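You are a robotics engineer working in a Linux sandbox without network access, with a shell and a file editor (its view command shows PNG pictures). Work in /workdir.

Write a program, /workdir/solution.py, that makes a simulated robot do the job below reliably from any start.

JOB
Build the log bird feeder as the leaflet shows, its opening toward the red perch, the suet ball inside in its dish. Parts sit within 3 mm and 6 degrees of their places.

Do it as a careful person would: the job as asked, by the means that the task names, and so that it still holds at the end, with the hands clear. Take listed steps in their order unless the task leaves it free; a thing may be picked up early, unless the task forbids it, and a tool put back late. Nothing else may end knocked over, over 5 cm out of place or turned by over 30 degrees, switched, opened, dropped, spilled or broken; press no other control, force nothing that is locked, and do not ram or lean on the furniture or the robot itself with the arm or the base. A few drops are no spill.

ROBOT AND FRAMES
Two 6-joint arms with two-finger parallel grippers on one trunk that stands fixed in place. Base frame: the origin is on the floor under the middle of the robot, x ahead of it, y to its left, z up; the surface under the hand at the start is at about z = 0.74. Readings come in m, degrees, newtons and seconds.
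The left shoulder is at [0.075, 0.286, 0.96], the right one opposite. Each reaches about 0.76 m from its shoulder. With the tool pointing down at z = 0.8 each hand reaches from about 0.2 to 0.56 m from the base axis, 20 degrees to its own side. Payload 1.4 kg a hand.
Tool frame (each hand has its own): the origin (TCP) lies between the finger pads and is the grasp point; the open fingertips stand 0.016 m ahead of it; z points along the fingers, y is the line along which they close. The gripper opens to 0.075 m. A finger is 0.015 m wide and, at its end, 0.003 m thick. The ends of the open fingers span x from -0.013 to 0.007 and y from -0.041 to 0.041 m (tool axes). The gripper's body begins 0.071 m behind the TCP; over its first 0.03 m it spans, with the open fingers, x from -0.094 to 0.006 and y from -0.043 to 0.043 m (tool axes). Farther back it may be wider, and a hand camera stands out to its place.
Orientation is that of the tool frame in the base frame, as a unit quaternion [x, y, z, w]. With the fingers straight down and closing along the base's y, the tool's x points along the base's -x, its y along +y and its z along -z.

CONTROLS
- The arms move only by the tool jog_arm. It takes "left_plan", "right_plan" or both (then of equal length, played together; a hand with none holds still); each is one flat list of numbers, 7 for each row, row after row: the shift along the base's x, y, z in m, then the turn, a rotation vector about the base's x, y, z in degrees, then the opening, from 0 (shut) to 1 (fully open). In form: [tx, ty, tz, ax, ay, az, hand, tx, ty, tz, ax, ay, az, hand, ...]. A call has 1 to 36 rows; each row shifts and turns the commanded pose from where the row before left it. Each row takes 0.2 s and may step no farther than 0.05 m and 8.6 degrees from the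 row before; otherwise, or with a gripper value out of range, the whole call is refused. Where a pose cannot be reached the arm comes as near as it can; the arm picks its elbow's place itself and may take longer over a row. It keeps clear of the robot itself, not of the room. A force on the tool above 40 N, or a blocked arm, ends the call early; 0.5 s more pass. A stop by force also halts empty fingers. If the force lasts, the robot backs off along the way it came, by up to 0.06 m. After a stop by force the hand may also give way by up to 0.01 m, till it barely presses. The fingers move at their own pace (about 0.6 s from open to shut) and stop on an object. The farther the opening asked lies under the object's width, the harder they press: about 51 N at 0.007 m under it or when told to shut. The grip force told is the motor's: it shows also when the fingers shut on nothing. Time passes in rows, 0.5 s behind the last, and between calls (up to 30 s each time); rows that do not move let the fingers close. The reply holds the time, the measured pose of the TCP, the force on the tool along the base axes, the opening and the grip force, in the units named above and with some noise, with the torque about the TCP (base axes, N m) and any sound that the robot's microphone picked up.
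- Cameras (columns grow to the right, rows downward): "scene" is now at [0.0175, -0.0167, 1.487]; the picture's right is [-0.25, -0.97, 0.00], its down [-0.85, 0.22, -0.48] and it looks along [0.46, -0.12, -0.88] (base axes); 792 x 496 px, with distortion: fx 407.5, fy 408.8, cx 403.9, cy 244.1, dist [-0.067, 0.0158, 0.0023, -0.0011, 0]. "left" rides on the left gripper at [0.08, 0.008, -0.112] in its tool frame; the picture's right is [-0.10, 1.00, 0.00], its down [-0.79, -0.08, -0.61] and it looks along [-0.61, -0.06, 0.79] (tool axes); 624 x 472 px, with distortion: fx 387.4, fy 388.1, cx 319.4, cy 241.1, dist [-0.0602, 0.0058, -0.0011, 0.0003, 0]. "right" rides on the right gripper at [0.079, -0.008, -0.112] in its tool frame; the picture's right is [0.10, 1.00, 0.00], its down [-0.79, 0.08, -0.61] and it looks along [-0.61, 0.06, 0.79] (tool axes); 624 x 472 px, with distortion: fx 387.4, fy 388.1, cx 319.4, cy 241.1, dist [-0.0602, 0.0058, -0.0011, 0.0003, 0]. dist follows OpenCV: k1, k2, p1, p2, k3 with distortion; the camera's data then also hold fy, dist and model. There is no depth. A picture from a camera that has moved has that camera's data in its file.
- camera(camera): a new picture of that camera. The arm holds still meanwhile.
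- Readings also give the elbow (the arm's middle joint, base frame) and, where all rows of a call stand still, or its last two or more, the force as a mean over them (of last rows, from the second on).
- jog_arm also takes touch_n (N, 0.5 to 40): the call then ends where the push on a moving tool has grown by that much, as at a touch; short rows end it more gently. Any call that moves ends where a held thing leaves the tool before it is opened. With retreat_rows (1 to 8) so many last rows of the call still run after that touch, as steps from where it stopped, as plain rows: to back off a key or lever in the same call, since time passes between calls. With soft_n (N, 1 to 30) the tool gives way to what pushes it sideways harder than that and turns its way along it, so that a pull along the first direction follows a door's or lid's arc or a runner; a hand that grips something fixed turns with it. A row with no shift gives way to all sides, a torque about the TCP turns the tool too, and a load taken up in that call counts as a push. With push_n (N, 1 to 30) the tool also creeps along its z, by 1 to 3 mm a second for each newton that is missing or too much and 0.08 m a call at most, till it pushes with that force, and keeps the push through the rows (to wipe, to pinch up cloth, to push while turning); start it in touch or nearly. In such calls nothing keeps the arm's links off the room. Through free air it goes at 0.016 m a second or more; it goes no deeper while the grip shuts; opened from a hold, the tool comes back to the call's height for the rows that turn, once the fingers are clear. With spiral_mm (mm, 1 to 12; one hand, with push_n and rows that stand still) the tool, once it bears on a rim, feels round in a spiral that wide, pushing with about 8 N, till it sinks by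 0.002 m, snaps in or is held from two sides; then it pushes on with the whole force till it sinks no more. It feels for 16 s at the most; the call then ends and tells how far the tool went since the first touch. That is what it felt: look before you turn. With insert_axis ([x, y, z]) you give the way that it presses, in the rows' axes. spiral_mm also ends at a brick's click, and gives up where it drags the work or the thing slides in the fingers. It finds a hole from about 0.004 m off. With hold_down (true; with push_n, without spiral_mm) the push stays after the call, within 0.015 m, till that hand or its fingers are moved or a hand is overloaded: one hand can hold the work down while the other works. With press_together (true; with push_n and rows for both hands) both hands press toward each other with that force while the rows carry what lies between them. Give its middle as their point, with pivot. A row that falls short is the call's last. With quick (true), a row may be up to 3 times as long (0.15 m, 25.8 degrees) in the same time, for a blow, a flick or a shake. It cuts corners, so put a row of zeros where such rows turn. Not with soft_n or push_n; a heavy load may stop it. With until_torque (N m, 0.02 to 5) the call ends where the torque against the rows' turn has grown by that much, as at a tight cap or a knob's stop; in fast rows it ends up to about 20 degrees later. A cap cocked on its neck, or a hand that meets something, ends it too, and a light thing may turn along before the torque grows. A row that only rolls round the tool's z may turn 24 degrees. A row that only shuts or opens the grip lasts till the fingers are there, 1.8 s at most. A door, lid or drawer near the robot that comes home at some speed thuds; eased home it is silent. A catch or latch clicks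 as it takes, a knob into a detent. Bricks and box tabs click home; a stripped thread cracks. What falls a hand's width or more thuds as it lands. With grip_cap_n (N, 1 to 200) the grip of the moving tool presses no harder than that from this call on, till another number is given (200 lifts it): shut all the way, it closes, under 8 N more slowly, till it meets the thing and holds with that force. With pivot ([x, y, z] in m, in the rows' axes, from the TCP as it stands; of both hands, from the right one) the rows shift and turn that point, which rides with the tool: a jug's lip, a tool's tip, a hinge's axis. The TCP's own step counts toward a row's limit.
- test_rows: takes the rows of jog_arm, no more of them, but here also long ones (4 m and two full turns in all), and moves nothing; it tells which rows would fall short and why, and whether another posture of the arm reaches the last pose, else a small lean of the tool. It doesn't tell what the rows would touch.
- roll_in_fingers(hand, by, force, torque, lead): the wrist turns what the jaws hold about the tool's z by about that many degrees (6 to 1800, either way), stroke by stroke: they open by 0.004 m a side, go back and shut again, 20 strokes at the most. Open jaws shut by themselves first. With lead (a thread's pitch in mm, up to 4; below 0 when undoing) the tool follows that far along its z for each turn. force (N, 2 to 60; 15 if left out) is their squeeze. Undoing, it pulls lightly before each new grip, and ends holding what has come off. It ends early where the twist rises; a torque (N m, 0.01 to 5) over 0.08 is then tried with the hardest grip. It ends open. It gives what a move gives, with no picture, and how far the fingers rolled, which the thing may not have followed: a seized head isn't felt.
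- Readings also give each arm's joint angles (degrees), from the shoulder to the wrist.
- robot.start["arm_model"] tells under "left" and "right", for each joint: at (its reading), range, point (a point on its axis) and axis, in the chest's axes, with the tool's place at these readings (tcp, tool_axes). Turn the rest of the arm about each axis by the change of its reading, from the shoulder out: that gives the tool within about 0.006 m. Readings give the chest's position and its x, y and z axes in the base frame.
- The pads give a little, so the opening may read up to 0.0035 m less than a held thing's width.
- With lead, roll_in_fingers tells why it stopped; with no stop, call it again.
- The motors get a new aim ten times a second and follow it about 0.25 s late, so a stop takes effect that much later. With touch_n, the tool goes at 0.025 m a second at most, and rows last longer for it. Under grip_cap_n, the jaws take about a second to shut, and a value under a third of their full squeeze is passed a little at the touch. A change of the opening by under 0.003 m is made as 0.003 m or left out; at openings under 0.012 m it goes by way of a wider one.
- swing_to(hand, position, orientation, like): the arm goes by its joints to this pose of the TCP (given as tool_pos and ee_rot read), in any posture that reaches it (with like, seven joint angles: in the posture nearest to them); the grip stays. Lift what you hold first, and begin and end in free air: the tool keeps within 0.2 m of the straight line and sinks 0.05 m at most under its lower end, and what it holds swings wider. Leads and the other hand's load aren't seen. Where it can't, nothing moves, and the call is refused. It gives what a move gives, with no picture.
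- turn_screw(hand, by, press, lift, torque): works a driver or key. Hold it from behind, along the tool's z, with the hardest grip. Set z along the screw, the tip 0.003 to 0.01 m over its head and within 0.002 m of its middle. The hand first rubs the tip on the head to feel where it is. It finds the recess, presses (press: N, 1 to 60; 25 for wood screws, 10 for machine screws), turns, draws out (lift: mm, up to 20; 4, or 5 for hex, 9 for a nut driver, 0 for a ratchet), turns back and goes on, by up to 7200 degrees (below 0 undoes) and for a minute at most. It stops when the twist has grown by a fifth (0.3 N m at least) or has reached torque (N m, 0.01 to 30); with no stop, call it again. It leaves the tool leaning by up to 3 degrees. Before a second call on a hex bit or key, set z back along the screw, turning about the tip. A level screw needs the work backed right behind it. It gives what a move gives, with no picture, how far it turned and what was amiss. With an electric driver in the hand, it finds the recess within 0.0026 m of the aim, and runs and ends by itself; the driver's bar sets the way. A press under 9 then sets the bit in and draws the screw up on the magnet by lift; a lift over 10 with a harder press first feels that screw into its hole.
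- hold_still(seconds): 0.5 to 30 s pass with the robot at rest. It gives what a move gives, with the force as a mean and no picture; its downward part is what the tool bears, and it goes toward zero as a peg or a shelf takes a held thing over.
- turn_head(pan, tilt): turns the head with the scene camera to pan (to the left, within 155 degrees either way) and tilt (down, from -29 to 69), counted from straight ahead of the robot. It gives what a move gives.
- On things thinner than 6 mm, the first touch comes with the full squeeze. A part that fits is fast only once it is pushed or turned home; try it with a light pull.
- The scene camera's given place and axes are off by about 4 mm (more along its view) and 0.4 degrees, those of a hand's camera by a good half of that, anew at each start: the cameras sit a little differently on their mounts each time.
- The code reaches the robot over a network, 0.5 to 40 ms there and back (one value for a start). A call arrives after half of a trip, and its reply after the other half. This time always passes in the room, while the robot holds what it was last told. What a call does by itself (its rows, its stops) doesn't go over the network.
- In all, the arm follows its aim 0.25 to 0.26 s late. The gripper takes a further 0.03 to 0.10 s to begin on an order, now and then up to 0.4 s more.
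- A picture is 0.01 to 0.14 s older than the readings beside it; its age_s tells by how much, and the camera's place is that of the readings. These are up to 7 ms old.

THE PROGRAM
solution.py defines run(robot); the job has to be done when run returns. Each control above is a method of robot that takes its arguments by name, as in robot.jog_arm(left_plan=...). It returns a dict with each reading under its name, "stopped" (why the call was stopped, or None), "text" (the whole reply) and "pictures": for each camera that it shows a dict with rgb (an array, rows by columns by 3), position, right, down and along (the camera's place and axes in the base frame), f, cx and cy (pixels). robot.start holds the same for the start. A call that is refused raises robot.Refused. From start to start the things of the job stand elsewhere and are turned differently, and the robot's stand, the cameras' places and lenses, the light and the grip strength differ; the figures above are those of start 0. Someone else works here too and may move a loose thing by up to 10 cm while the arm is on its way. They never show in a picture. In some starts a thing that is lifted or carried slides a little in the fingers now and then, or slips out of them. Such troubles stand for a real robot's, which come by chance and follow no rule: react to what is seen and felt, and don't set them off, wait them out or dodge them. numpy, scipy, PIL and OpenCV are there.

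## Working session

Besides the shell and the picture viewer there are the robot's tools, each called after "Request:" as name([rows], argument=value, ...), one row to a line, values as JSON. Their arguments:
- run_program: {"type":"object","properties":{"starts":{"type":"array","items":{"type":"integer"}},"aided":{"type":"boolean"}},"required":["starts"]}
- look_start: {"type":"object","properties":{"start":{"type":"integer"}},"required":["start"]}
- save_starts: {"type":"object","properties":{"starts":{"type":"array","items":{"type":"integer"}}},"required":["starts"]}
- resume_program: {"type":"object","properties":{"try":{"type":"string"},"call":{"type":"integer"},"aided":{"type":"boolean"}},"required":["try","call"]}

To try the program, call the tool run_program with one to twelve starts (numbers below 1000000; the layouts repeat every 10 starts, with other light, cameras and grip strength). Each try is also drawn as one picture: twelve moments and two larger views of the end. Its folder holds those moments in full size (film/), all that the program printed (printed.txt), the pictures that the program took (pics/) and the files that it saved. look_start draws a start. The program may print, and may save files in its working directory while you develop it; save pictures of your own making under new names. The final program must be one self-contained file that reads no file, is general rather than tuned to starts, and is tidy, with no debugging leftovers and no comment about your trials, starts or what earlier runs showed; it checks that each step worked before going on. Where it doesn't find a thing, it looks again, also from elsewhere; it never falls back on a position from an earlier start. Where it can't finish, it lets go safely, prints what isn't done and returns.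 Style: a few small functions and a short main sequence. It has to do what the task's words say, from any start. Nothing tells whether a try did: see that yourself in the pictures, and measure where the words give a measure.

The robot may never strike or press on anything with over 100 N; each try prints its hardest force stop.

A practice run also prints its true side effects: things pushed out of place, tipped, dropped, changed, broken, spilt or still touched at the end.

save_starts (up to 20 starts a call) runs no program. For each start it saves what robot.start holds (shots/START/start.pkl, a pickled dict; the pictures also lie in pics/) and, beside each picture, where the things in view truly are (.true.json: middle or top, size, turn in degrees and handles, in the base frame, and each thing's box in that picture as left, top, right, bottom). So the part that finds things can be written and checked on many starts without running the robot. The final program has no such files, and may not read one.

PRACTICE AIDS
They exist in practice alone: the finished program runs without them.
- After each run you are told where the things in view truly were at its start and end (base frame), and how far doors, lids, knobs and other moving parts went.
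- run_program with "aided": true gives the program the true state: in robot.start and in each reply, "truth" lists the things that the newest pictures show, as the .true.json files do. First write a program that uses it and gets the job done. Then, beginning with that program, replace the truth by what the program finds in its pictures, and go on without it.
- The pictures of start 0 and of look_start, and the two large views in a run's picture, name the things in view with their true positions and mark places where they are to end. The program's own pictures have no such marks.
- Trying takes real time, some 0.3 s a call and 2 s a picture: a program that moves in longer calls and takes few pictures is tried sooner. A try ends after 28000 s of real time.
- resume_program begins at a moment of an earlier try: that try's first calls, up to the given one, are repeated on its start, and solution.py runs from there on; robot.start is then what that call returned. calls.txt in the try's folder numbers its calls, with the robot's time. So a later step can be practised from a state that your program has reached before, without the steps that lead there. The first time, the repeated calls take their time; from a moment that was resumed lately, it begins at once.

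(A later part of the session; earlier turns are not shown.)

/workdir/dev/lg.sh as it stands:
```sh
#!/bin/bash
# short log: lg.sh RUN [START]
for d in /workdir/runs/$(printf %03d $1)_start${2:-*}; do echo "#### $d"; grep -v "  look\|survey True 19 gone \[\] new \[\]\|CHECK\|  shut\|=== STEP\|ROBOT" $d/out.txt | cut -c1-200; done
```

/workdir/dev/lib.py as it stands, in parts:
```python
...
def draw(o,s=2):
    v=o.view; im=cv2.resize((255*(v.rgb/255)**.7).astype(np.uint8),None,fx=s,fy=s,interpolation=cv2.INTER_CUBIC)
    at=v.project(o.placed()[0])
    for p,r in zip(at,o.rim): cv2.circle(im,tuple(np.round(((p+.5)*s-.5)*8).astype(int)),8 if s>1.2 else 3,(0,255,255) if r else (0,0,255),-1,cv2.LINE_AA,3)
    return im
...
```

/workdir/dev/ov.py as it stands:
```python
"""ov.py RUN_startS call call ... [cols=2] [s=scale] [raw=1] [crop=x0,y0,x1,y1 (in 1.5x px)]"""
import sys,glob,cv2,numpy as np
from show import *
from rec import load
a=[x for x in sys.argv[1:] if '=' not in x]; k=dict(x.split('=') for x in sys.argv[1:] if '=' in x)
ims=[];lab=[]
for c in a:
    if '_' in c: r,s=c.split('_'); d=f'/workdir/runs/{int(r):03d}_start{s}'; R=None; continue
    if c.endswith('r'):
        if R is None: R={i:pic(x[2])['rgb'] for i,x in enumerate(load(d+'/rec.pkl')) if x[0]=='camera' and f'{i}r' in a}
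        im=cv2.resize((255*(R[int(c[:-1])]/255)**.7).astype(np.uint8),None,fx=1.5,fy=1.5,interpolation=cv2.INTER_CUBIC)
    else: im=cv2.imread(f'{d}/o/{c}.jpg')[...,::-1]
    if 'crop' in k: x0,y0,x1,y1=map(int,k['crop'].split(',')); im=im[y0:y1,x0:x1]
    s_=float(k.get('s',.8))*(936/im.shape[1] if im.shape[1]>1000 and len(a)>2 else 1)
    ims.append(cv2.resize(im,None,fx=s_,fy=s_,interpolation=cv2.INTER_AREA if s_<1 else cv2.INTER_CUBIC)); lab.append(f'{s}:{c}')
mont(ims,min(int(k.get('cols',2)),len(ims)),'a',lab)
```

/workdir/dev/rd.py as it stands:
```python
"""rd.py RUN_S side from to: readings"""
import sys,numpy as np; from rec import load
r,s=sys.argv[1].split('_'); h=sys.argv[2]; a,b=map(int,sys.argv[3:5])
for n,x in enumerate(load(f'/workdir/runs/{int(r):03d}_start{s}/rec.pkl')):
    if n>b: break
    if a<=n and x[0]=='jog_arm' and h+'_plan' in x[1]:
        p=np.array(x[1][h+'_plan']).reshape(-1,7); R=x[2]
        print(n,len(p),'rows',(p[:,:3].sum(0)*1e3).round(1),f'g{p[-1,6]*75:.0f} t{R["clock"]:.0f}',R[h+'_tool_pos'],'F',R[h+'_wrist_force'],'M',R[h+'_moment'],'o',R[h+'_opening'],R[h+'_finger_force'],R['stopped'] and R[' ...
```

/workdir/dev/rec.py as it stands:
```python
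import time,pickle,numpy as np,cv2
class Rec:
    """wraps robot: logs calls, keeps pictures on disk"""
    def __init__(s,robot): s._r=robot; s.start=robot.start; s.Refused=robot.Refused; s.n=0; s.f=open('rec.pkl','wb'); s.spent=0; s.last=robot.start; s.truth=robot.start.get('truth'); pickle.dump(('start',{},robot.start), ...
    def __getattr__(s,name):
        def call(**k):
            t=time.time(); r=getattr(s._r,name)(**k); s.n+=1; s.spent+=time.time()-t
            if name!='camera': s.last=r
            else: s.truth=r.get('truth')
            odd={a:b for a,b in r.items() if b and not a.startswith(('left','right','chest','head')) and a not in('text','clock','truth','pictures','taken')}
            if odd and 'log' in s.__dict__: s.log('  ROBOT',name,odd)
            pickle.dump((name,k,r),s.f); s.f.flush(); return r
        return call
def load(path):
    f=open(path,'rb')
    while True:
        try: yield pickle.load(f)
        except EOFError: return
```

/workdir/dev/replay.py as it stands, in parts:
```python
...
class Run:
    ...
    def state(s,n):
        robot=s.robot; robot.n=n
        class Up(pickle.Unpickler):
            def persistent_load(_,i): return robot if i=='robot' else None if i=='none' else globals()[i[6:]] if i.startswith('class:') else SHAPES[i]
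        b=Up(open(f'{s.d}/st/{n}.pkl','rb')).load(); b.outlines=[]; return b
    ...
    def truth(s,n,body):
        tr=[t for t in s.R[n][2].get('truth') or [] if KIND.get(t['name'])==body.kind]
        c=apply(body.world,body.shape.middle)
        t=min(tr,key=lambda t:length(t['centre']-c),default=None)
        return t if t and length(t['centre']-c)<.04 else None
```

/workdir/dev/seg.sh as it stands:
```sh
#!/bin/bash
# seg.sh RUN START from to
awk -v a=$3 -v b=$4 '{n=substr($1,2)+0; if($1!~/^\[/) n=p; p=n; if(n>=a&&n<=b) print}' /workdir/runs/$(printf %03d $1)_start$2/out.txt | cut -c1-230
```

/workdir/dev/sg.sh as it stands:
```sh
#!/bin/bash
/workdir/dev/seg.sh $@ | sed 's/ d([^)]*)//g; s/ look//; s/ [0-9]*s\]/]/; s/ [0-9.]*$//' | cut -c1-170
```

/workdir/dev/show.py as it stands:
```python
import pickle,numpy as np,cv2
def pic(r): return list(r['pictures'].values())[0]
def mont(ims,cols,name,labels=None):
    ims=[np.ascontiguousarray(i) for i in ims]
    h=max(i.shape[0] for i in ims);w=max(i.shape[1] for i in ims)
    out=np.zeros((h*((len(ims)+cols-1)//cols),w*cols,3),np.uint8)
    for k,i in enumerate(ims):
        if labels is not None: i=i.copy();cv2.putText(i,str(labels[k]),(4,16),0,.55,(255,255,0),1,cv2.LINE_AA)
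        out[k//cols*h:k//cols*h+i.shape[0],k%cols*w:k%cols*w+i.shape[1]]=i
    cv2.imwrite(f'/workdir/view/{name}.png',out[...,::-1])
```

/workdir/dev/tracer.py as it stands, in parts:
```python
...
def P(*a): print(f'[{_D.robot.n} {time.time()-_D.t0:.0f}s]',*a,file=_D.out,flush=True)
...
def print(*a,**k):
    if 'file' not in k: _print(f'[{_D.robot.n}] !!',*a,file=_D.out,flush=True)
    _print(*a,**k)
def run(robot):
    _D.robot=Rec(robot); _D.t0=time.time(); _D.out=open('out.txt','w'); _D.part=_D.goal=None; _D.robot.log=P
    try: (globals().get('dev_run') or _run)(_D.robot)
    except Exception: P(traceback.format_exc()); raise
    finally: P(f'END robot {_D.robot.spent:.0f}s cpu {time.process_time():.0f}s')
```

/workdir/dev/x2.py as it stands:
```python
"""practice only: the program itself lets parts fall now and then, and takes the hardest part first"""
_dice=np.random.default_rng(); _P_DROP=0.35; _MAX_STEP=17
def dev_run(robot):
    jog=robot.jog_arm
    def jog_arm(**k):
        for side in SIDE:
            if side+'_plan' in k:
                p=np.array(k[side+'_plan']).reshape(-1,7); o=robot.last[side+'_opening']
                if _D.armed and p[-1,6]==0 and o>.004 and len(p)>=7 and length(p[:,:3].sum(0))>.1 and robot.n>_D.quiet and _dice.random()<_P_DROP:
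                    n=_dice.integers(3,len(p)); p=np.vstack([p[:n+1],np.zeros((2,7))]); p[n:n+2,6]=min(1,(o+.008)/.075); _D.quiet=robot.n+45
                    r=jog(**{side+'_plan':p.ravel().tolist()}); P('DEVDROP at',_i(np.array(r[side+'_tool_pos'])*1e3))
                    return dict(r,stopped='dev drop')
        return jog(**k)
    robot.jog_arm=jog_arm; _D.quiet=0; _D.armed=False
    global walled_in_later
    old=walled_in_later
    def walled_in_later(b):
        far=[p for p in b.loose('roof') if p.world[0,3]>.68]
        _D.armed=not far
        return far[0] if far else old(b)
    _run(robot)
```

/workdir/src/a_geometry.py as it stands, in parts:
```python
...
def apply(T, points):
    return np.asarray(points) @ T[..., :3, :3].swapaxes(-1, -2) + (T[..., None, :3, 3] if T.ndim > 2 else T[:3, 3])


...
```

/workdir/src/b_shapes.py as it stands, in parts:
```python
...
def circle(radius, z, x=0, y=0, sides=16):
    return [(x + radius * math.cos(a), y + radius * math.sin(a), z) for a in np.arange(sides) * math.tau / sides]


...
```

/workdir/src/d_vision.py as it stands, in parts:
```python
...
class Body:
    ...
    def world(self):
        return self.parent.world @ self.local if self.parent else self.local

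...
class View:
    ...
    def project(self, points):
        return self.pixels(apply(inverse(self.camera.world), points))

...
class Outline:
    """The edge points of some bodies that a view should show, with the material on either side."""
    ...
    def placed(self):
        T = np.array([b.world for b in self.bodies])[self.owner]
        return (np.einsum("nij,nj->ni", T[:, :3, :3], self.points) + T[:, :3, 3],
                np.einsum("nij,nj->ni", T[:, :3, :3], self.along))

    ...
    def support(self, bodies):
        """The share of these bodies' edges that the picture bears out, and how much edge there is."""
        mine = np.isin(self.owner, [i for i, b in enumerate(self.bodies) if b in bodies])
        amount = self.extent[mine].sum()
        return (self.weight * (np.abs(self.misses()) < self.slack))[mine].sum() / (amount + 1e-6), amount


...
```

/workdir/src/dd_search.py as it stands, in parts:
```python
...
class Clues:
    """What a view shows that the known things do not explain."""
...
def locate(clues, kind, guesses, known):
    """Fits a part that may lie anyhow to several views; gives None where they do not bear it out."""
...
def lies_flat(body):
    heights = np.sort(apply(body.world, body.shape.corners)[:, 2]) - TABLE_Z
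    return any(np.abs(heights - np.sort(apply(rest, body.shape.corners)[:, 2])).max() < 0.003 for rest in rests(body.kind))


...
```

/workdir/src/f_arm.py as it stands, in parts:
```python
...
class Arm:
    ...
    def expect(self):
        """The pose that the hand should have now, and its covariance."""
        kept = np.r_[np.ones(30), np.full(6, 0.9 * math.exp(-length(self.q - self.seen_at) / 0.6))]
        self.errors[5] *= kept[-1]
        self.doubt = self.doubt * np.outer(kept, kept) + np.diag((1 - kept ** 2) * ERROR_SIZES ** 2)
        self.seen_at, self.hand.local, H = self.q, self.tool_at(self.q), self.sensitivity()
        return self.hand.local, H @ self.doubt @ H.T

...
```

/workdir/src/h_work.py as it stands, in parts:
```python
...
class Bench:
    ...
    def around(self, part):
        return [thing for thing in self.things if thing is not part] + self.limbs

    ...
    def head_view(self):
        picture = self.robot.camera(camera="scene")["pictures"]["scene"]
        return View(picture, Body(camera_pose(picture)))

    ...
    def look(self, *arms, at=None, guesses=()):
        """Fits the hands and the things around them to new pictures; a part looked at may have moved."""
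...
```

Request:
run_program(starts=[19,29,21,23], aided=true)

```text
start 19: the program crashed; ended at 74 s after 37 calls; force stops 0; side effects: none; picture: runs/018_start19/film.png
truly, at the start (base frame, m): pale cross log middle [0.43, 0.004, 0.756], turned 1.0 degrees; pale cross log middle [0.351, -0.097, 0.756], turned -66.0 degrees; pale cross log middle [0.445, 0.11, 0.756], turned -3.0 degrees; pale cross log middle [0.404, 0.165, 0.756], turned -9.0 degrees; long log middle [0.438, -0.307, 0.756], turned -2.0 degrees; long log middle [0.41, -0.523, 0.756], turned -126.0 degrees; long log middle [0.542, -0.398, 0.756], turned -10.0 degrees; corner stub middle [0.559, -0.503, 0.756], turned -176.0 degrees; corner stub middle [0.658, -0.264, 0.756], turned 57.0 degrees; pale gable middle [0.471, 0.045, 0.764], turned 177.0 degrees; pale gable middle [0.632, 0.151, 0.764], turned 2.0 degrees; dark ridge beam middle [0.519, -0.346, 0.762], turned -2.0 degrees; shingle roof panel middle [0.496, 0.32, 0.75], turned -39.0 degrees; shingle roof panel middle [0.735, -0.604, 0.75], turned -144.0 degrees; red bell turret middle [0.635, -0.115, 0.773], turned -99.0 degrees; green feed dish middle [0.658, 0.013, 0.75], turned -102.0 degrees
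truly, at the end (base frame, m): pale cross log middle [0.43, 0.004, 0.756], turned 1.0 degrees; pale cross log middle [0.351, -0.097, 0.756], turned -66.0 degrees; pale cross log middle [0.445, 0.11, 0.756], turned -3.0 degrees; pale cross log middle [0.404, 0.165, 0.756], turned -9.0 degrees; long log middle [0.438, -0.307, 0.756], turned -2.0 degrees; long log middle [0.41, -0.523, 0.756], turned -126.0 degrees; long log middle [0.542, -0.398, 0.756], turned -10.0 degrees; corner stub middle [0.559, -0.503, 0.756], turned -176.0 degrees; corner stub middle [0.658, -0.264, 0.756], turned 57.0 degrees; pale gable middle [0.471, 0.045, 0.764], turned 177.0 degrees; pale gable middle [0.632, 0.151, 0.764], turned 2.0 degrees; dark ridge beam middle [0.519, -0.346, 0.762], turned -2.0 degrees; shingle roof panel middle [0.496, 0.32, 0.75], turned -39.0 degrees; shingle roof panel middle [0.735, -0.604, 0.75], turned -144.0 degrees; red bell turret middle [0.635, -0.115, 0.773], turned -99.0 degrees; green feed dish middle [0.658, 0.013, 0.75], turned -102.0 degrees
 File "<frozen runpy>", line 203, in _run_module_as_main
  File "<frozen runpy>", line 88, in _run_code
  File "solution.py", line 1881, in run
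    try: (globals().get('dev_run') or _run)(_D.robot)
         ~~~~~~~~~~~~~~~~~~~~~~~~~~~~~~~~~~^^^^^^^^^^
  File "solution.py", line 1905, in dev_run
    _run(robot)
    ~~~~^^^^^^^
  File "solution.py", line 1786, in run
    going = carry_out(advance, bench)
  File "solution.py", line 1778, in carry_out
    return any(went_well(attempt, bench) for attempt in (action, recover, recover, recover))
  File "solution.py", line 1778, in <genexpr>
    return any(went_well(attempt, bench) for attempt in (action, recover, recover, recover))
               ~~~~~~~~~^^^^^^^^^^^^^^^^
  File "solution.py", line 1769, in went_well
    action(bench)
    ~~~~~~^^^^^^^
  File "solution.py", line 1679, in recover
    bench.survey()
    ~~~~~~~~~~~~^^
  File "solution.py", line 1357, in survey
    self.round_up(view, [thing for thing in self.loose(*FACES) if thing not in known])
    ~~~~~~~~~~~~~^^^^^^^^^^^^^^^^^^^^^^^^^^^^^^^^^^^^^^^^^^^^^^^^^^^^^^^^^^^^^^^^^^^^^
  File "solution.py", line 1402, in round_up
    self.things += self.inspect(kind, clues, [*guesses, elsewhere]) or leads
                   ~~~~~~~~~~~~^^^^^^^^^^^^^^^^^^^^^^^^^^^^^^^^^^^^
  File "solution.py", line 1418, in inspect
    self.look(arm)
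    ~~~~~~~~~^^^^^
  File "solution.py", line 1828, in w
    r=f(*a,**k)
  File "solution.py", line 1464, in look
    best = attempt(before)
  File "solution.py", line 1461, in attempt
    self.outlines, doubts = fit(views, things, hands | {body: body.prior for body in movers}, reaches, self.limbs)
                            ~~~^^^^^^^^^^^^^^^^^^^^^^^^^^^^^^^^^^^^^^^^^^^^^^^^^^^^^^^^^^^^^^^^^^^^^^^^^^^^^^^^^^^
  File "solution.py", line 473, in fit
    outlines = [Outline(view, bodies, screens) for view in views]
                ~~~~~~~^^^^^^^^^^^^^^^^^^^^^^^
  File "solution.py", line 375, in __init__
    rows = np.vstack([self.facing(view, body, i) for i, body in enumerate(bodies)])
    return _nx.concatenate(arrs, 0, dtype=dtype, casting=casting)
           ~~~~~~~~~~~~~~~^^^^^^^^^^^^^^^^^^^^^^^^^^^^^^^^^^^^^^^
ValueError: need at least one array to concatenate

start 29: the program ran to its end; ended at 951 s after 577 calls; force stops 0; side effects: bn suet is still touched; picture: runs/018_start29/film.png
truly, at the start (base frame, m): pale cross log middle [0.43, 0.004, 0.756], turned 1.0 degrees; pale cross log middle [0.351, -0.097, 0.756], turned -66.0 degrees; pale cross log middle [0.445, 0.11, 0.756], turned -3.0 degrees; pale cross log middle [0.404, 0.165, 0.756], turned -9.0 degrees; long log middle [0.438, -0.307, 0.756], turned -2.0 degrees; long log middle [0.41, -0.523, 0.756], turned -126.0 degrees; long log middle [0.542, -0.398, 0.756], turned -10.0 degrees; corner stub middle [0.559, -0.503, 0.756], turned -176.0 degrees; corner stub middle [0.658, -0.264, 0.756], turned 57.0 degrees; pale gable middle [0.471, 0.045, 0.764], turned 177.0 degrees; pale gable middle [0.632, 0.151, 0.764], turned 2.0 degrees; dark ridge beam middle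 [0.519, -0.346, 0.762], turned -2.0 degrees; shingle roof panel middle [0.496, 0.32, 0.75], turned -39.0 degrees; shingle roof panel middle [0.735, -0.604, 0.75], turned -144.0 degrees; red bell turret middle [0.635, -0.115, 0.773], turned -99.0 degrees; green feed dish middle [0.658, 0.013, 0.75], turned -102.0 degrees
truly, at the end (base frame, m): pale cross log middle [0.43, 0.004, 0.756], turned 1.0 degrees; pale cross log middle [0.351, -0.097, 0.756], turned -66.0 degrees; pale cross log middle [0.445, 0.11, 0.756], turned -3.0 degrees; pale cross log middle [0.404, 0.165, 0.756], turned -9.0 degrees; long log middle [0.438, -0.307, 0.756], turned -2.0 degrees; long log middle [0.41, -0.523, 0.756], turned -126.0 degrees; long log middle [0.542, -0.398, 0.756], turned -10.0 degrees; corner stub middle [0.559, -0.503, 0.756], turned -176.0 degrees; corner stub middle [0.658, -0.264, 0.756], turned 57.0 degrees; pale gable middle [0.471, 0.045, 0.764], turned 177.0 degrees; pale gable middle [0.632, 0.151, 0.764], turned 2.0 degrees; dark ridge beam middle [0.521, -0.344, 0.762], turned -4.0 degrees; shingle roof panel middle [0.496, 0.32, 0.75], turned -39.0 degrees; shingle roof panel middle [0.286, 0.341, 0.75], turned -101.0 degrees; red bell turret middle [0.316, 0.088, 0.773], turned -52.0 degrees; green feed dish middle [0.506, -0.151, 0.772], turned -7.0 degrees
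Trouble: the fingers missed the roof
Trouble: the fingers missed the roof
Trouble: the fingers missed the roof
Trouble: the right arm stopped in row 1 (right hand): the held thing left the tool; the commanded pose is now the measured one
Trouble: the fingers missed the roof
Trouble: the fingers missed the roof
Trouble: the fingers missed the roof
Trouble: the fingers missed the roof
Trouble: the dish is not where it was
Trouble: the dish has slipped out of the fingers
Trouble: the ball does not sit right
Trouble: the ball does not go into its seat
Trouble: the ball has slipped out of the fingers
Trouble: the ball does not sit right
Trouble: the ball does not go into its seat
Trouble: there is no way on with the ball
Trouble: there is no way on with the ball
Trouble: there is no way on with the ball
Trouble: there is no way on with the ball
Trouble: there is no way on with the ball
Trouble: there is no way on with the ball
Trouble: there is no way on with the ball
Trouble: there is no way on with the ball
Trouble: there is no way on with the ball
Trouble: there is no way on with the ball
Trouble: there is no way on with the ball
Trouble: there is no way on with the ball
Trouble: there is no way on with the ball
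Not done: ball, cross, cross, long, stub, stub, cross, cross, long, long, gable, gable, ridge, roof, roof, turret

start 21: the program ran to its end; ended at 412 s after 240 calls; force stops 0; side effects: bn suet is still touched; picture: runs/018_start21/film.png
truly, at the start (base frame, m): pale cross log middle [0.47, -0.042, 0.756], turned -6.0 degrees; pale cross log middle [0.467, 0.004, 0.756], turned 0.0 degrees; pale cross log middle [0.341, 0.066, 0.756], turned -17.0 degrees; pale cross log middle [0.494, 0.082, 0.756], turned -32.0 degrees; long log middle [0.486, -0.356, 0.756], turned 1.0 degrees; long log middle [0.497, -0.395, 0.756], turned 2.0 degrees; long log middle [0.439, -0.437, 0.756], turned 179.0 degrees; corner stub middle [0.399, -0.546, 0.756], turned -52.0 degrees; pale gable middle [0.616, 0.089, 0.764], turned -93.0 degrees; pale gable middle [0.752, 0.127, 0.764], turned -6.0 degrees; dark ridge beam middle [0.453, -0.48, 0.762], turned 3.0 degrees; shingle roof panel middle [0.548, 0.268, 0.75], turned 153.0 degrees; red bell turret middle [0.649, -0.329, 0.773], turned -79.0 degrees; green feed dish middle [0.655, -0.034, 0.75], turned -78.0 degrees; suet ball middle [0.647, -0.119, 0.76], turned -107.0 degrees; feeder base middle [0.505, -0.2, 0.763], turned -90.0 degrees
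truly, at the end (base frame, m): 
Trouble: the dish has slipped out of the fingers
Trouble: the fingers missed the dish
Trouble: the ball does not go into its seat
Trouble: there is no way on with the ball
Trouble: there is no way on with the ball
Trouble: there is no way on with the ball
Trouble: there is no way on with the ball
Trouble: there is no way on with the ball
Trouble: there is no way on with the ball
Trouble: there is no way on with the ball
Trouble: there is no way on with the ball
Trouble: there is no way on with the ball
Trouble: there is no way on with the ball
Trouble: there is no way on with the ball
Trouble: there is no way on with the ball
Trouble: there is no way on with the ball
Trouble: there is no way on with the ball
Trouble: there is no way on with the ball
Not done: ball, cross, cross, long, stub, stub, cross, cross, long, long, gable, gable, ridge, roof, roof, turret

start 23: the program ran to its end; ended at 147 s after 89 calls; force stops 0; side effects: bn dish is still touched; picture: runs/018_start23/film.png
truly, at the start (base frame, m): pale cross log middle [0.315, -0.173, 0.756], turned -144.0 degrees; pale cross log middle [0.503, -0.04, 0.756], turned -6.0 degrees; pale cross log middle [0.45, 0.055, 0.756], turned -14.0 degrees; pale cross log middle [0.465, 0.105, 0.756], turned 0.0 degrees; long log middle [0.317, -0.46, 0.756], turned 6.0 degrees; long log middle [0.514, -0.382, 0.756], turned 12.0 degrees; long log middle [0.691, -0.562, 0.756], turned 108.0 degrees; corner stub middle [0.404, -0.54, 0.756], turned -8.0 degrees; corner stub middle [0.541, -0.607, 0.756], turned -142.0 degrees; pale gable middle [0.601, 0.304, 0.764], turned 0.0 degrees; pale gable middle [0.637, 0.043, 0.764], turned 153.0 degrees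; dark ridge beam middle [0.515, -0.5, 0.762], turned 0.0 degrees; shingle roof panel middle [0.502, 0.2, 0.75], turned 11.0 degrees; shingle roof panel middle [0.382, -0.668, 0.75], turned 149.0 degrees; red bell turret middle [0.309, -0.336, 0.773], turned 141.0 degrees; green feed dish middle [0.642, -0.221, 0.75], turned 154.0 degrees
truly, at the end (base frame, m): pale cross log middle [0.315, -0.173, 0.756], turned -144.0 degrees; pale cross log middle [0.503, -0.04, 0.756], turned -6.0 degrees; pale cross log middle [0.45, 0.055, 0.756], turned -14.0 degrees; pale cross log middle [0.465, 0.105, 0.756], turned 0.0 degrees; long log middle [0.317, -0.46, 0.756], turned 6.0 degrees; long log middle [0.514, -0.382, 0.756], turned 12.0 degrees; long log middle [0.691, -0.562, 0.756], turned 108.0 degrees; corner stub middle [0.404, -0.54, 0.756], turned -8.0 degrees; corner stub middle [0.541, -0.607, 0.756], turned -142.0 degrees; pale gable middle [0.601, 0.304, 0.764], turned 0.0 degrees; pale gable middle [0.637, 0.043, 0.764], turned 153.0 degrees; dark ridge beam middle [0.515, -0.5, 0.762], turned 0.0 degrees; shingle roof panel middle [0.502, 0.2, 0.75], turned 11.0 degrees; shingle roof panel middle [0.382, -0.668, 0.75], turned 149.0 degrees; red bell turret middle [0.309, -0.336, 0.773], turned 141.0 degrees; green feed dish middle [0.302, -0.407, 0.974], turned 82.0 degrees
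Trouble: the dish has slipped out of the fingers
Trouble: there is no way on with the dish
Trouble: there is no way on with the dish
Trouble: there is no way on with the dish
Trouble: there is no way on with the dish
Trouble: there is no way on with the dish
Trouble: there is no way on with the dish
Trouble: there is no way on with the dish
Trouble: there is no way on with the dish
Trouble: there is no way on with the dish
Trouble: there is no way on with the dish
Trouble: there is no way on with the dish
Trouble: there is no way on with the dish
Trouble: there is no way on with the dish
Trouble: there is no way on with the dish
Trouble: there is no way on with the dish
Trouble: there is no way on with the dish
Not done: dish, ball, cross, cross, long, stub, stub, cross, cross, long, long, gable, gable, ridge, roof, roof, turret
```

```bash
cd /workdir/dev; sed -i 's/P(traceback.format_exc()); raise/P(traceback.format_exc()); _print("CRASH",traceback.format_exc()[-150:])/' tracer.py; ./sg.sh 18 19 20 40 | grep -v "File\|\^\|^  " | head -14; ./sg.sh 18 29 20 150 | cut -c1-130 | head -42
```

```text
[22] MOUNT left (0.6 0.7 -2.8 -0.1 0.1 -0.1)
[24]   l sup.75 F(-2 1 -2)
[26]   l sup.69 F(0 -1 2)
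[28]   l sup.76 F(3 -3 -1)
[29] === STEP 0 dish
[29] PICK roof right (687 -618 765) tilt57 lean0 c11.9 at(43 -13 20) w12 o55 mis32 q(-33 88 22 14 29 19)
[31]   REFIT roof (14.8 29.4 -0.0 0.0 0.0 -0.5)
[31]   r sup.00 part.00/195 err(-32.5 2.5 -24.1 -0.6 0.2 1.0) F(-5 4 1)
[31] !! Trouble: the roof is not where it was
[35] survey True 19 gone [] new [('roof', '(735 -598 740)', np.float64(1.0))]
[37] Traceback (most recent call last):
ValueError: need at least one array to concatenate

[37] END robot 62s cpu 13s
[20]   r sup.63 F(4 3 -1)
[27] MOUNT left (2.3 -1.9 -1.6 0.1 0.1 -0.4)
[29]   l sup.69 F(-0 0 -2)
[31]   l sup.62 F(-1 0 1)
[33]   l sup.71 F(3 -2 -1)
[34] === STEP 0 dish
[34] PICK roof right (691 -619 765) tilt57 lean0 c12.9 at(43 -13 20) w12 o46 mis34 q(-33 87 24 12 27 17)
[36]   r sup.32 part.35/219 err(-23.2 14.3 -26.0 -1.5 1.3 1.5) F(3 -2 0)
[38]   r sup.35 part.39/182 err(-34.2 5.8 -31.1 0.2 0.2 0.0) F(-2 1 2)
[40]   r sup.37 part.41/185 err(-32.9 6.5 -30.1 0.2 -0.1 -0.1) F(-2 1 2)
[42]   r sup.34 part.37/200 err(-29.1 5.5 -32.4 0.1 0.7 0.3) F(1 -0 0)
[44]   r sup.36 part.40/180 err(-33.6 5.5 -31.8 -0.2 -0.2 -0.3) F(-1 0 3)
[46]   r sup.22 part.25/100 err(2.5 5.5 -7.0 0.2 -1.0 -0.3) F(-2 1 3)
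[48]   r sup.23 part.24/101 err(2.9 5.3 -7.5 0.2 -0.7 -0.5) F(-2 1 3)
[50]   r sup.24 part.26/96 err(2.9 5.2 -7.4 0.3 -0.7 -0.3) F(-2 1 3)
[53] !! Trouble: the fingers missed the roof
[57] survey True 19 gone [] new []
[57] === STEP 0 dish
[57] PICK roof right (692 -615 765) tilt57 lean0 c12.8 at(43 -13 20) w12 o46 mis34 q(-32 86 26 9 23 15)
[59]   r sup.37 part.40/181 err(-35.9 4.6 -22.7 -0.7 0.1 0.0) F(1 -0 2)
[61]   r sup.25 part.25/130 err(-3.7 -0.2 -1.8 0.5 -0.2 0.0) F(-5 4 3)
[64] !! Trouble: the fingers missed the roof
[68] survey True 19 gone [] new []
[68] === STEP 0 dish
[68] PICK roof right (694 -617 765) tilt57 lean-1 c13.3 at(43 -13 20) w12 o60 mis40 q(-31 83 34 3 17 11)
[70]   r sup.39 part.40/183 err(-40.4 5.6 -20.6 -1.4 0.1 -0.6) F(1 0 1)
[72]   r sup.41 part.41/191 err(-37.5 -0.5 -25.2 0.7 0.5 0.3) F(-6 4 1)
[74]   r sup.26 part.26/117 err(-4.8 -1.7 -0.9 0.5 -0.9 -0.2) F(-1 1 3)
[77] !! Trouble: the fingers missed the roof
[81] survey True 19 gone [] new []
[81] === STEP 0 dish
[81] PICK roof right (697 -625 765) tilt57 lean-1 c14.6 at(43 -13 20) w12 o60 mis40 q(-31 89 21 10 18 11)
[83]   r sup.38 part.38/196 err(-35.2 6.7 -25.6 -0.1 0.3 -0.1) F(-5 4 2)
[85]   r sup.39 part.39/219 err(-26.6 2.3 -25.7 -0.4 1.0 0.1) F(5 -3 -3)
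[87]   r sup.38 part.38/161 err(-46.2 -1.8 -27.4 -0.2 -1.4 -0.7) F(1 -2 1)
[89]   r sup.11 part.11/91 err(3.8 1.9 -0.6 -0.3 0.3 0.1) F(1 -0 0)
[91]   r sup.04 part.04/93 err(-0.8 1.4 0.2 -0.2 -0.7 -0.0) F(-3 2 2)
[92]   ROBOT jog_arm {'stopped': 'stopped in row 1 (right hand): the held thing left the tool; the commanded pose is now the measu
[93] !! Trouble: the right arm stopped in row 1 (right hand): the held thing left the tool; the commanded pose is now the measured
[97] survey True 19 gone [] new []
[97] === STEP 0 dish
[97] PICK roof right (667 -645 765) tilt58 lean-0 c14.5 at(82 -13 20) w12 o49 mis29 q(-36 81 36 4 26 17)
```

```bash
cd /workdir/dev; export OMP_NUM_THREADS=1; python rd.py 18_29 right 60 64 | cut -c1-150; python rd.py 18_29 right 73 77 | cut -c1-150; ./lg.sh 18 29 | sed -n 18,75p | grep -v survey | sed 's/ [0-9]*s\]/]/' | cut -c1-130 | head -42; python ov.py 18_29 59 61 74 91 cols=2 s=0.55; cp ../view/a.png ../view/b.png; python ov.py 18_19 31 s=0.6
```

```text
60 10 rows [  0.9  -6.3 -38. ] g46 t108 [0.6918, -0.6313, 0.791] F [-5.4, 4.4, 2.6] M [0.03, 0.04, -0.06] o 0.0459 0.0 None 
62 1 rows [0. 0. 0.] g0 t112 [0.6982, -0.632, 0.7972] F [4.9, -3.0, 0.8] M [0.06, 0.04, 0.05] o 0.0 44.3 None 
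63 1 rows [0. 0. 0.] g0 t113 [0.6982, -0.632, 0.7972] F [5.0, -3.0, 0.0] M [0.04, 0.04, 0.03] o 0.0 44.8 None 
64 1 rows [0. 0. 0.] g32 t114 [0.6961, -0.6315, 0.7929] F [2.4, -1.7, 0.1] M [0.0, -0.02, 0.05] o 0.0319 0.2 None 
73 10 rows [  2.7  -1.8 -41. ] g60 t134 [0.6928, -0.6333, 0.7912] F [-1.0, 0.7, 2.6] M [0.05, 0.0, -0.09] o 0.0599 0.0 None 
75 1 rows [0. 0. 0.] g0 t138 [0.6974, -0.6334, 0.7962] F [-7.9, 5.4, 2.3] M [-0.03, -0.01, 0.02] o 0.0 2.4 None 
76 1 rows [0. 0. 0.] g0 t139 [0.6972, -0.6335, 0.7961] F [-8.0, 4.0, 2.3] M [0.01, -0.08, 0.01] o 0.0 2.7 None 
77 1 rows [0. 0. 0.] g32 t140 [0.6958, -0.6338, 0.7954] F [2.3, -0.3, 0.2] M [-0.03, -0.08, -0.04] o 0.0319 0.0 None 
[119] PICK roof right (679 -651 765) tilt58 lean-0 c15.0 at(82 -13 20) w12 o49 mis29 q(-34 85 29 5 20 12)
[126] !! Trouble: the fingers missed the roof
[130] PICK roof right (682 -654 765) tilt58 lean-0 c15.9 at(82 -13 20) w12 o49 mis29 q(-34 89 21 8 20 11)
[143] !! Trouble: the fingers missed the roof
[147] PICK roof right (677 -659 765) tilt58 lean-6 c21.5 at(90 -13 20) w12 o42 mis23 q(-35 88 22 9 21 20)
[161]   REFIT roof (2.6 -0.0 -3.1 0.0 9.2 0.0)
[161] DOWN roof right (259 247 764) tilt57 lean-0 q(71 51 100 -34 7 1)
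[164]   REFIT roof (-0.2 0.0 1.5 -0.0 5.0 0.0)
[169] PICK turret right (629 -112 781) tilt30 lean0 c0.6 at(-7 0 34) w28 o51 mis0 q(21 65 51 31 -14 -28)
[179] DOWN turret right (309 85 785) tilt31 lean0 q(61 34 107 4 -12 -22)
[186] PICK dish right (656 13 766) tilt45 lean0 c0.9 at(-0 -1 20) w53 o72 mis0 q(31 74 43 13 -10 -12)
[189]   REFIT dish (-26.7 -7.7 -0.0 -0.0 0.0 11.3)
[189] !! Trouble: the dish is not where it was
[198]   LOCATE dish ('(637 67 751)', 'up', '(0.0 -0.0 1.0)', 'flat') 2s
[198] PICK dish left (630 70 767) tilt43 lean-0 c0.7 at(-1 -2 19) w53 o63 mis0 q(-23 61 69 5 -0 1)
[207] SEAT dish left (502 -148 788) tilt44 lean-0 q(-51 67 50 23 25 29)
[208] DEVDROP at (505 -163 880)
[209] !! Trouble: the dish has slipped out of the fingers
[223]   LOCATE dish ('(573 -129 789)', 'up', '(0.7 -0.3 -0.6)', 'propped') 2s
[223] PICK dish right (576 -130 803) tilt22 lean6 c0.5 at(1 -1 2) w53 o70 mis0 q(18 53 67 33 -1 -19)
[231] taker (348 2 953) tilt45 lean41 (-56 -4 133 3 8 -103) at (-1 -2 17)
[231] HAND dish right (372 -8 950) tilt59 lean42 q(24 49 65 78 56 -23)
[249] SEAT dish left (506 -150 788) tilt41 lean-1 q(-48 67 51 20 11 16)
[269] PICK ball right (642 -186 769) tilt31 lean-0 c0.5 at(-1 -1 22) w40 o63 mis0 q(12 61 62 21 -3 -6)
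[277] SEAT ball right (508 -150 805) tilt31 lean0 q(21 32 106 6 -11 -21)
[321]   REFIT ball (3.1 2.2 15.0 -5.0 6.3 0.7)
[324]   REFIT ball (8.3 -1.5 13.8 1.7 1.1 0.1)
[327] !! Trouble: the ball does not sit right
[344]   LOCATE ball ('(508 -149 801)', 'up', '(0.0 -0.0 1.0)', 'propped') 2s
[344] PICK ball right (508 -150 811) tilt1 lean-0 c0.4 at(-0 0 22) w40 o65 mis0 q(14 55 62 59 0 -62)
[354] SEAT ball right (507 -149 799) tilt2 lean-0 q(25 49 76 51 -2 78)
[377]   REFIT ball (2.9 -0.0 -5.9 0.0 -2.1 0.0)
[424] !! Trouble: the ball does not go into its seat
[429] DEVDROP at (385 -375 963)
[430] !! Trouble: the ball has slipped out of the fingers
[439]   LOCATE ball ('(410 -363 759)', 'up', '(-0.0 0.0 1.0)', 'flat') 1s
[439] PICK ball right (410 -361 769) tilt1 lean-0 c0.4 at(-1 -1 22) w40 o59 mis0 q(-4 32 114 29 -1 62)
[447] SEAT ball right (509 -152 800) tilt1 lean0 q(14 53 67 55 -1 -61)
[474]   REFIT ball (4.9 3.0 15.7 -3.3 -2.4 3.3)
[477]   REFIT ball (0.3 1.2 14.4 -5.8 0.2 0.7)
[480]   REFIT ball (3.4 1.0 14.7 -0.6 0.1 0.5)
[480] !! Trouble: the ball does not sit right
```

View /workdir/view/b.png

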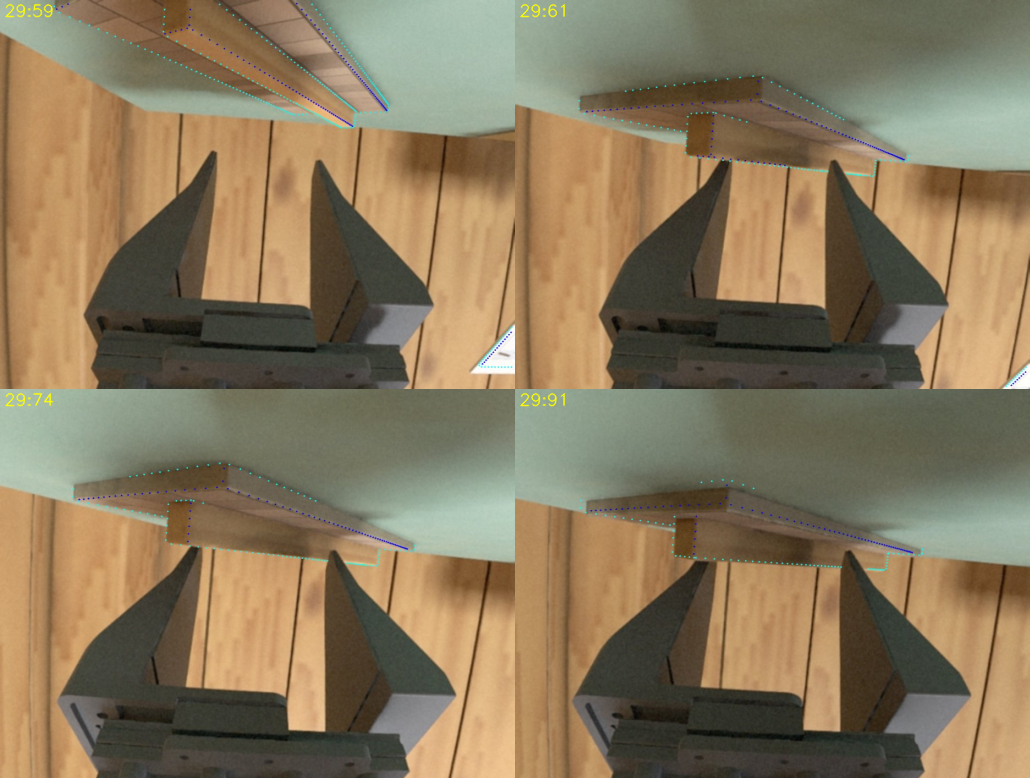

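View /workdir/view/a.png

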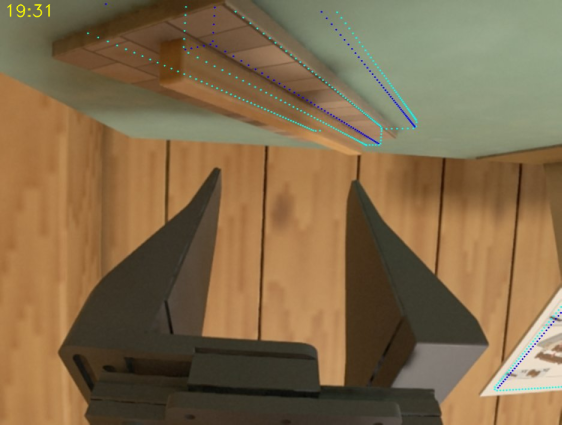

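```bash
cd /workdir/dev; export OMP_NUM_THREADS=1
for s in 21 23; do ./lg.sh 18 $s | grep -v "MOUNT\|no way on" | sed 's/ [0-9]*s\]/]/; s/np.float64//' | cut -c1-140 | head -18; done; ls ../runs/018_start21/o | tr '\n' ' ' | cut -c1-600
```

```text
#### /workdir/runs/018_start21
[3] survey False 18 gone [] new 18
[5] survey True 19 gone [] new [('long', '(498 -392 740)', (1.0))]
[34] PICK dish right (649 -31 766) tilt43 lean-0 c0.7 at(-1 -2 19) w53 o75 mis0 q(25 73 45 20 -6 -8)
[43] SEAT dish right (499 -196 787) tilt42 lean-1 q(12 31 121 -14 2 2)
[44] DEVDROP at (503 -202 827)
[45] !! Trouble: the dish has slipped out of the fingers
[49] survey False 18 gone [] new []
[51] survey False 18 gone [] new []
[53] survey False 18 gone [] new []
[59]   LOCATE dish ('(511 -193 773)', 'up', '(-0.2 -0.0 -1.0)', 'propped') 2s
[59] PICK dish left (505 -193 782) tilt64 lean5 c3.7 at(-1 -1 5) w53 o75 mis0 q(-56 85 30 17 44 23)
[74] !! Trouble: the fingers missed the dish
[79] PICK dish right (508 -198 785) tilt13 lean1 c1.6 at(1 1 3) w53 o74 mis0 q(11 49 79 40 -3 -20)
[83]   REFIT dish (0.3 0.3 1.5 -6.6 4.4 -4.3)
[89] taker (431 12 943) tilt41 lean-14 (-22 26 100 31 -35 111) at (-0 1 16)
[89] HAND dish right (427 -14 940) tilt86 lean-86 q(21 30 140 -73 61 95)
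[106] DOWN dish left (252 -12 761) tilt54 lean-0 q(-42 33 136 -22 -46 -45)
#### /workdir/runs/018_start23
[3] survey True 19 gone [] new 19
[29] PICK dish right (645 -226 767) tilt26 lean-0 c0.5 at(-2 2 19) w53 o66 mis0 q(8 67 49 35 6 14)
[39] SEAT dish right (511 -205 790) tilt23 lean0 q(14 38 98 18 -6 -13)
[40] DEVDROP at (547 -197 866)
[41] !! Trouble: the dish has slipped out of the fingers
[45] survey False 18 gone [] new []
[47] survey False 18 gone [] new []
[49] survey False 18 gone [] new []
[55]   LOCATE dish ('(573 -208 789)', 'up', '(-0.6 -0.2 0.8)', 'propped') 2s
[55] PICK dish right (579 -211 803) tilt25 lean19 c0.6 at(0 0 19) w53 o75 mis0 q(5 63 49 53 21 11)
[89] !! Not done: dish, ball, cross, cross, long, stub, stub, cross, cross, long, long, gable, gable, ridge, roof, roof, turret
[89] END robot 147s cpu 33s
105.jpg 105b.jpg 108.jpg 113.jpg 115.jpg 117.jpg 121.jpg 125.jpg 125b.jpg 128.jpg 128b.jpg 131.jpg 131b.jpg 134.jpg 134b.jpg 138.jpg 138b.jpg 141.jpg 141b.jpg 144.jpg 146.jpg 148.jpg 152.jpg 154.jpg 159.jpg 16.jpg 161.jpg 163.jpg 167.jpg 171.jpg 171b.jpg 174.jpg 174b.jpg 177.jpg 177b.jpg 18.jpg 180.jpg 180b.jpg 184.jpg 184b.jpg 187.jpg 187b.jpg 191.jpg 191b.jpg 194.jpg 194b.jpg 198.jpg 198b.jpg 20.jpg 201.jpg 201b.jpg 205.jpg 205b.jpg 208.jpg 208b.jpg 212.jpg 212b.jpg 215.jpg 215b.jpg 218.jpg 218b.jpg 225.jpg 226.jpg 227.jpg 228.jpg 229.jpg 230.jpg 231.jpg 232.jpg 233.jpg 234.jpg 235.jpg 236.j
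```

```bash
cd /workdir/dev; export OMP_NUM_THREADS=1; cat show.py | head -30; cat > loc.py <<'EOF'
"""replays the inspections of runs: loc.py RUN_S[:call] ..."""
from replay import *
import re
def cases(name):
    name,*only=name.split(':'); r=Run(name)
    for l in open(r.d+'/out.txt'):
        m=re.match(r'\[(\d+) \d+s\]   LOCATE (\w+)',l)
        if m and (not only or m[1] in only):
            n,kind=int(m[1]),m[2]
            looks=[i for i in range(n-8,n+1) if r.R[i][0]=='camera' and r.R[i][1]['camera']!='scene'][-2:]
            h=max(i for i in range(n) if r.R[i][0]=='camera' and r.R[i][1]['camera']=='scene' and r.R[i-1][0]!='turn_head')
            b0=r.state(h-1); v=b0.head_view(); C=[]
            for i in looks:
                b=r.state(i-1); a=[a for a in b.arms if a.side==r.R[i][1]['camera']][0]
                if not C: C=[Clues(v,b.things+b0.limbs)]
                b.look(a); C.append(Clues(b.outlines[0].view,b.around(None)))
            yield r,n,kind,b,C
def crop(c,part,known,size=250,on=True):
    v=c.view; P=v.project(apply(part.world,part.shape.corners)); m=(P.min(0)+P.max(0))/2; h=(P.max(0)-P.min(0)).max()*.7+8; s=size/2/h
    M=np.array([[s,0,size/2-s*m[0]],[0,s,size/2-s*m[1]]]); im=cv2.warpAffine((255*(v.rgb/255)**.7).astype(np.uint8),M,(size,size),flags=cv2.INTER_CUBIC)
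    o=Outline(v,[part],known)
    if on and len(o.points):
        for p in v.project(o.placed()[0]): cv2.circle(im,tuple(np.round((M@[*p,1])*8).astype(int)),6,(0,255,255),-1,cv2.LINE_AA,3)
    return im
if __name__=='__main__':
    ims,lab=[],[]
    for name in sys.argv[1:]:
        for r,n,kind,b,C in cases(name):
            t=time.time(); p=locate(C,kind,[],b.things); tr=p and r.truth(max(i for i in range(n) if r.R[i][0]=='camera'),p)
            print(name,n,kind,p and ((p.middle*1e3).round(),p.world[2,:3],lies_flat(p)),tr and (tr['centre'],tr.get('size')),f'{time.time()-t:.0f}s')
            if p: ims+=[crop(c,p,b.things,180) for c in C]; lab+=[f'{name}:{n}','','']
    mont(ims,6,'a',lab)
EOF
python loc.py 18_21:59 18_23 18_29:198:223
```

```text
import pickle,numpy as np,cv2
def pic(r): return list(r['pictures'].values())[0]
def mont(ims,cols,name,labels=None):
    ims=[np.ascontiguousarray(i) for i in ims]
    h=max(i.shape[0] for i in ims);w=max(i.shape[1] for i in ims)
    out=np.zeros((h*((len(ims)+cols-1)//cols),w*cols,3),np.uint8)
    for k,i in enumerate(ims):
        if labels is not None: i=i.copy();cv2.putText(i,str(labels[k]),(4,16),0,.55,(255,255,0),1,cv2.LINE_AA)
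        out[k//cols*h:k//cols*h+i.shape[0],k%cols*w:k%cols*w+i.shape[1]]=i
    cv2.imwrite(f'/workdir/view/{name}.png',out[...,::-1])Traceback (most recent call last):
  File "/workdir/dev/loc.py", line 28, in <module>
    for r,n,kind,b,C in cases(name):
                        ~~~~~^^^^^^
  File "/workdir/dev/loc.py", line 12, in cases
    b0=r.state(h-1); v=b0.head_view(); C=[]
  File "/workdir/dev/replay.py", line 19, in state
    b=Up(open(f'{s.d}/st/{n}.pkl','rb')).load(); b.outlines=[]; return b
         ~~~~^^^^^^^^^^^^^^^^^^^^^^^^^^
FileNotFoundError: [Errno 2] No such file or directory: '/workdir/runs/018_start21/st/48.pkl'
```

View /workdir/view/a.png

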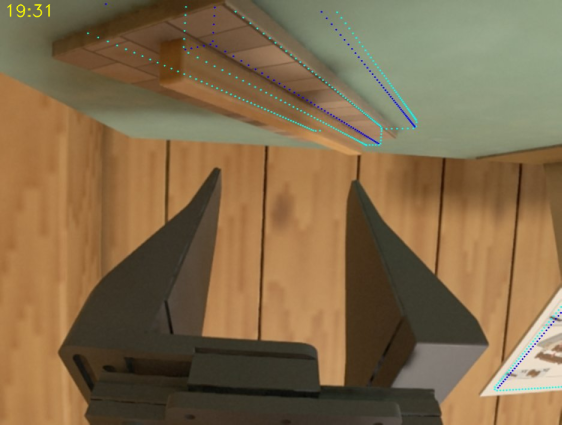

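```bash
cd /workdir/dev; export OMP_NUM_THREADS=1; sed -i 's/b0=r.state(h-1); v=/b0=r.state(h); r.robot.n=h-1; v=/' loc.py; python loc.py 18_21:59 18_23 18_29:198:223
```

```text
18_21:59 59 dish (array([ 514., -196.,  778.]), array([-0.01, -0.18,  0.98]), False) ([0.51, -0.199, 0.776], [0.054, 0.054, 0.02]) 2s
18_23 55 dish (array([ 573., -208.,  789.]), array([-0.62, -0.17,  0.76]), False) ([0.572, -0.204, 0.787], [0.054, 0.054, 0.02]) 2s
18_29:198:223 198 dish (array([637.,  67., 751.]), array([ 0.01, -0.  ,  1.  ]), True) ([0.635, 0.066, 0.75], [0.054, 0.054, 0.02]) 2s
18_29:198:223 223 dish (array([ 573., -129.,  789.]), array([ 0.73, -0.3 , -0.62]), False) ([0.569, -0.128, 0.788], [0.054, 0.054, 0.02]) 2s
```

View /workdir/view/a.png

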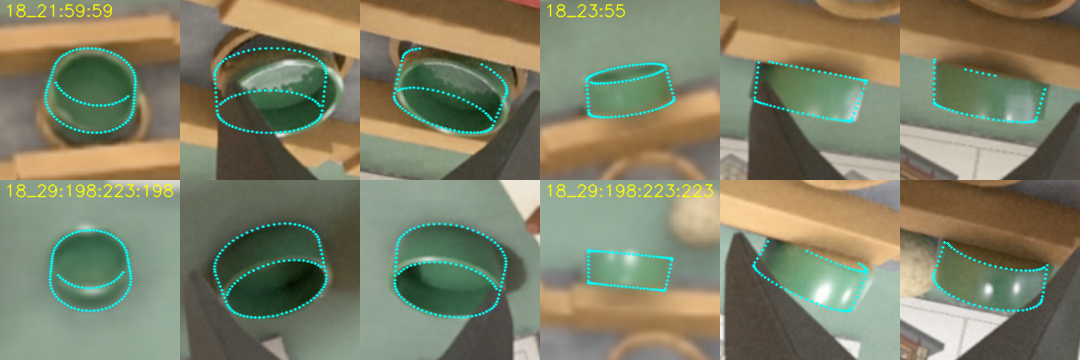

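```bash
cd /workdir/dev; export OMP_NUM_THREADS=1; ./sg.sh 18 23 55 68 | head -8; cat > t.py <<'EOF'
from replay import *
PAL=np.array([(90,140,110),(240,220,170),(220,140,40),(90,50,20),(170,110,110),(255,0,0),(0,200,0),(100,110,160),(30,30,30),(255,0,255)],np.uint8)
ims=[]
for name,n in (('18_19',30),('18_29',90),('17_449',546)):
    r=Run(name); b=r.state(n); a=b.arms[1]; b.look(a); o=b.outlines[0]; print(o.support(b.things),np.sqrt(a.expect()[1].diagonal())*U)
    ims+=[draw(o,.6),cv2.resize(PAL[o.view.chances.argmax(2)],None,fx=.6,fy=.6)]
mont(ims[::2]+ims[1::2],3,'a')
EOF
python t.py
```

```text
[55]   LOCATE dish ('(573 -208 789)', 'up', '(-0.6 -0.2 0.8)', 'propped') 2s
[55] === STEP 0 dish
[55] PICK dish right (579 -211 803) tilt25 lean19 c0.6 at(0 0 19) w53 o75 mis0 q(5 63 49 53 21 11)
[57]   r sup.62 part.47/61 err(-4.8 19.8 -38.4 0.7 -3.0 0.8) F(4 -0 -0)
[59]   r sup.61 part.47/60 err(-0.3 17.8 -38.9 -0.1 -0.4 -0.4) F(-0 0 -2)
[61]   r sup.62 part.47/58 err(3.4 17.9 -42.7 0.1 1.0 -0.2) F(-0 -0 1)
[63]   r sup.61 part.44/60 err(-1.5 16.0 -38.8 -0.1 -0.2 0.1) F(0 -1 1)
[65]   r sup.62 part.47/60 err(-1.1 15.8 -38.9 -0.1 -0.3 0.2) F(-5 -1 1)
(np.float64(0.056022237589525244), np.float64(221.71842302672576)) [5.95 3.82 4.89 0.82 0.68 0.86]
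(np.float64(0.03641743219030391), np.float64(93.19379393468118)) [1.36 1.45 1.46 0.43 0.4  0.41]
(np.float64(0.036606760975830446), np.float64(109.29365453250485)) [1.28 1.38 1.41 0.39 0.37 0.39]
```

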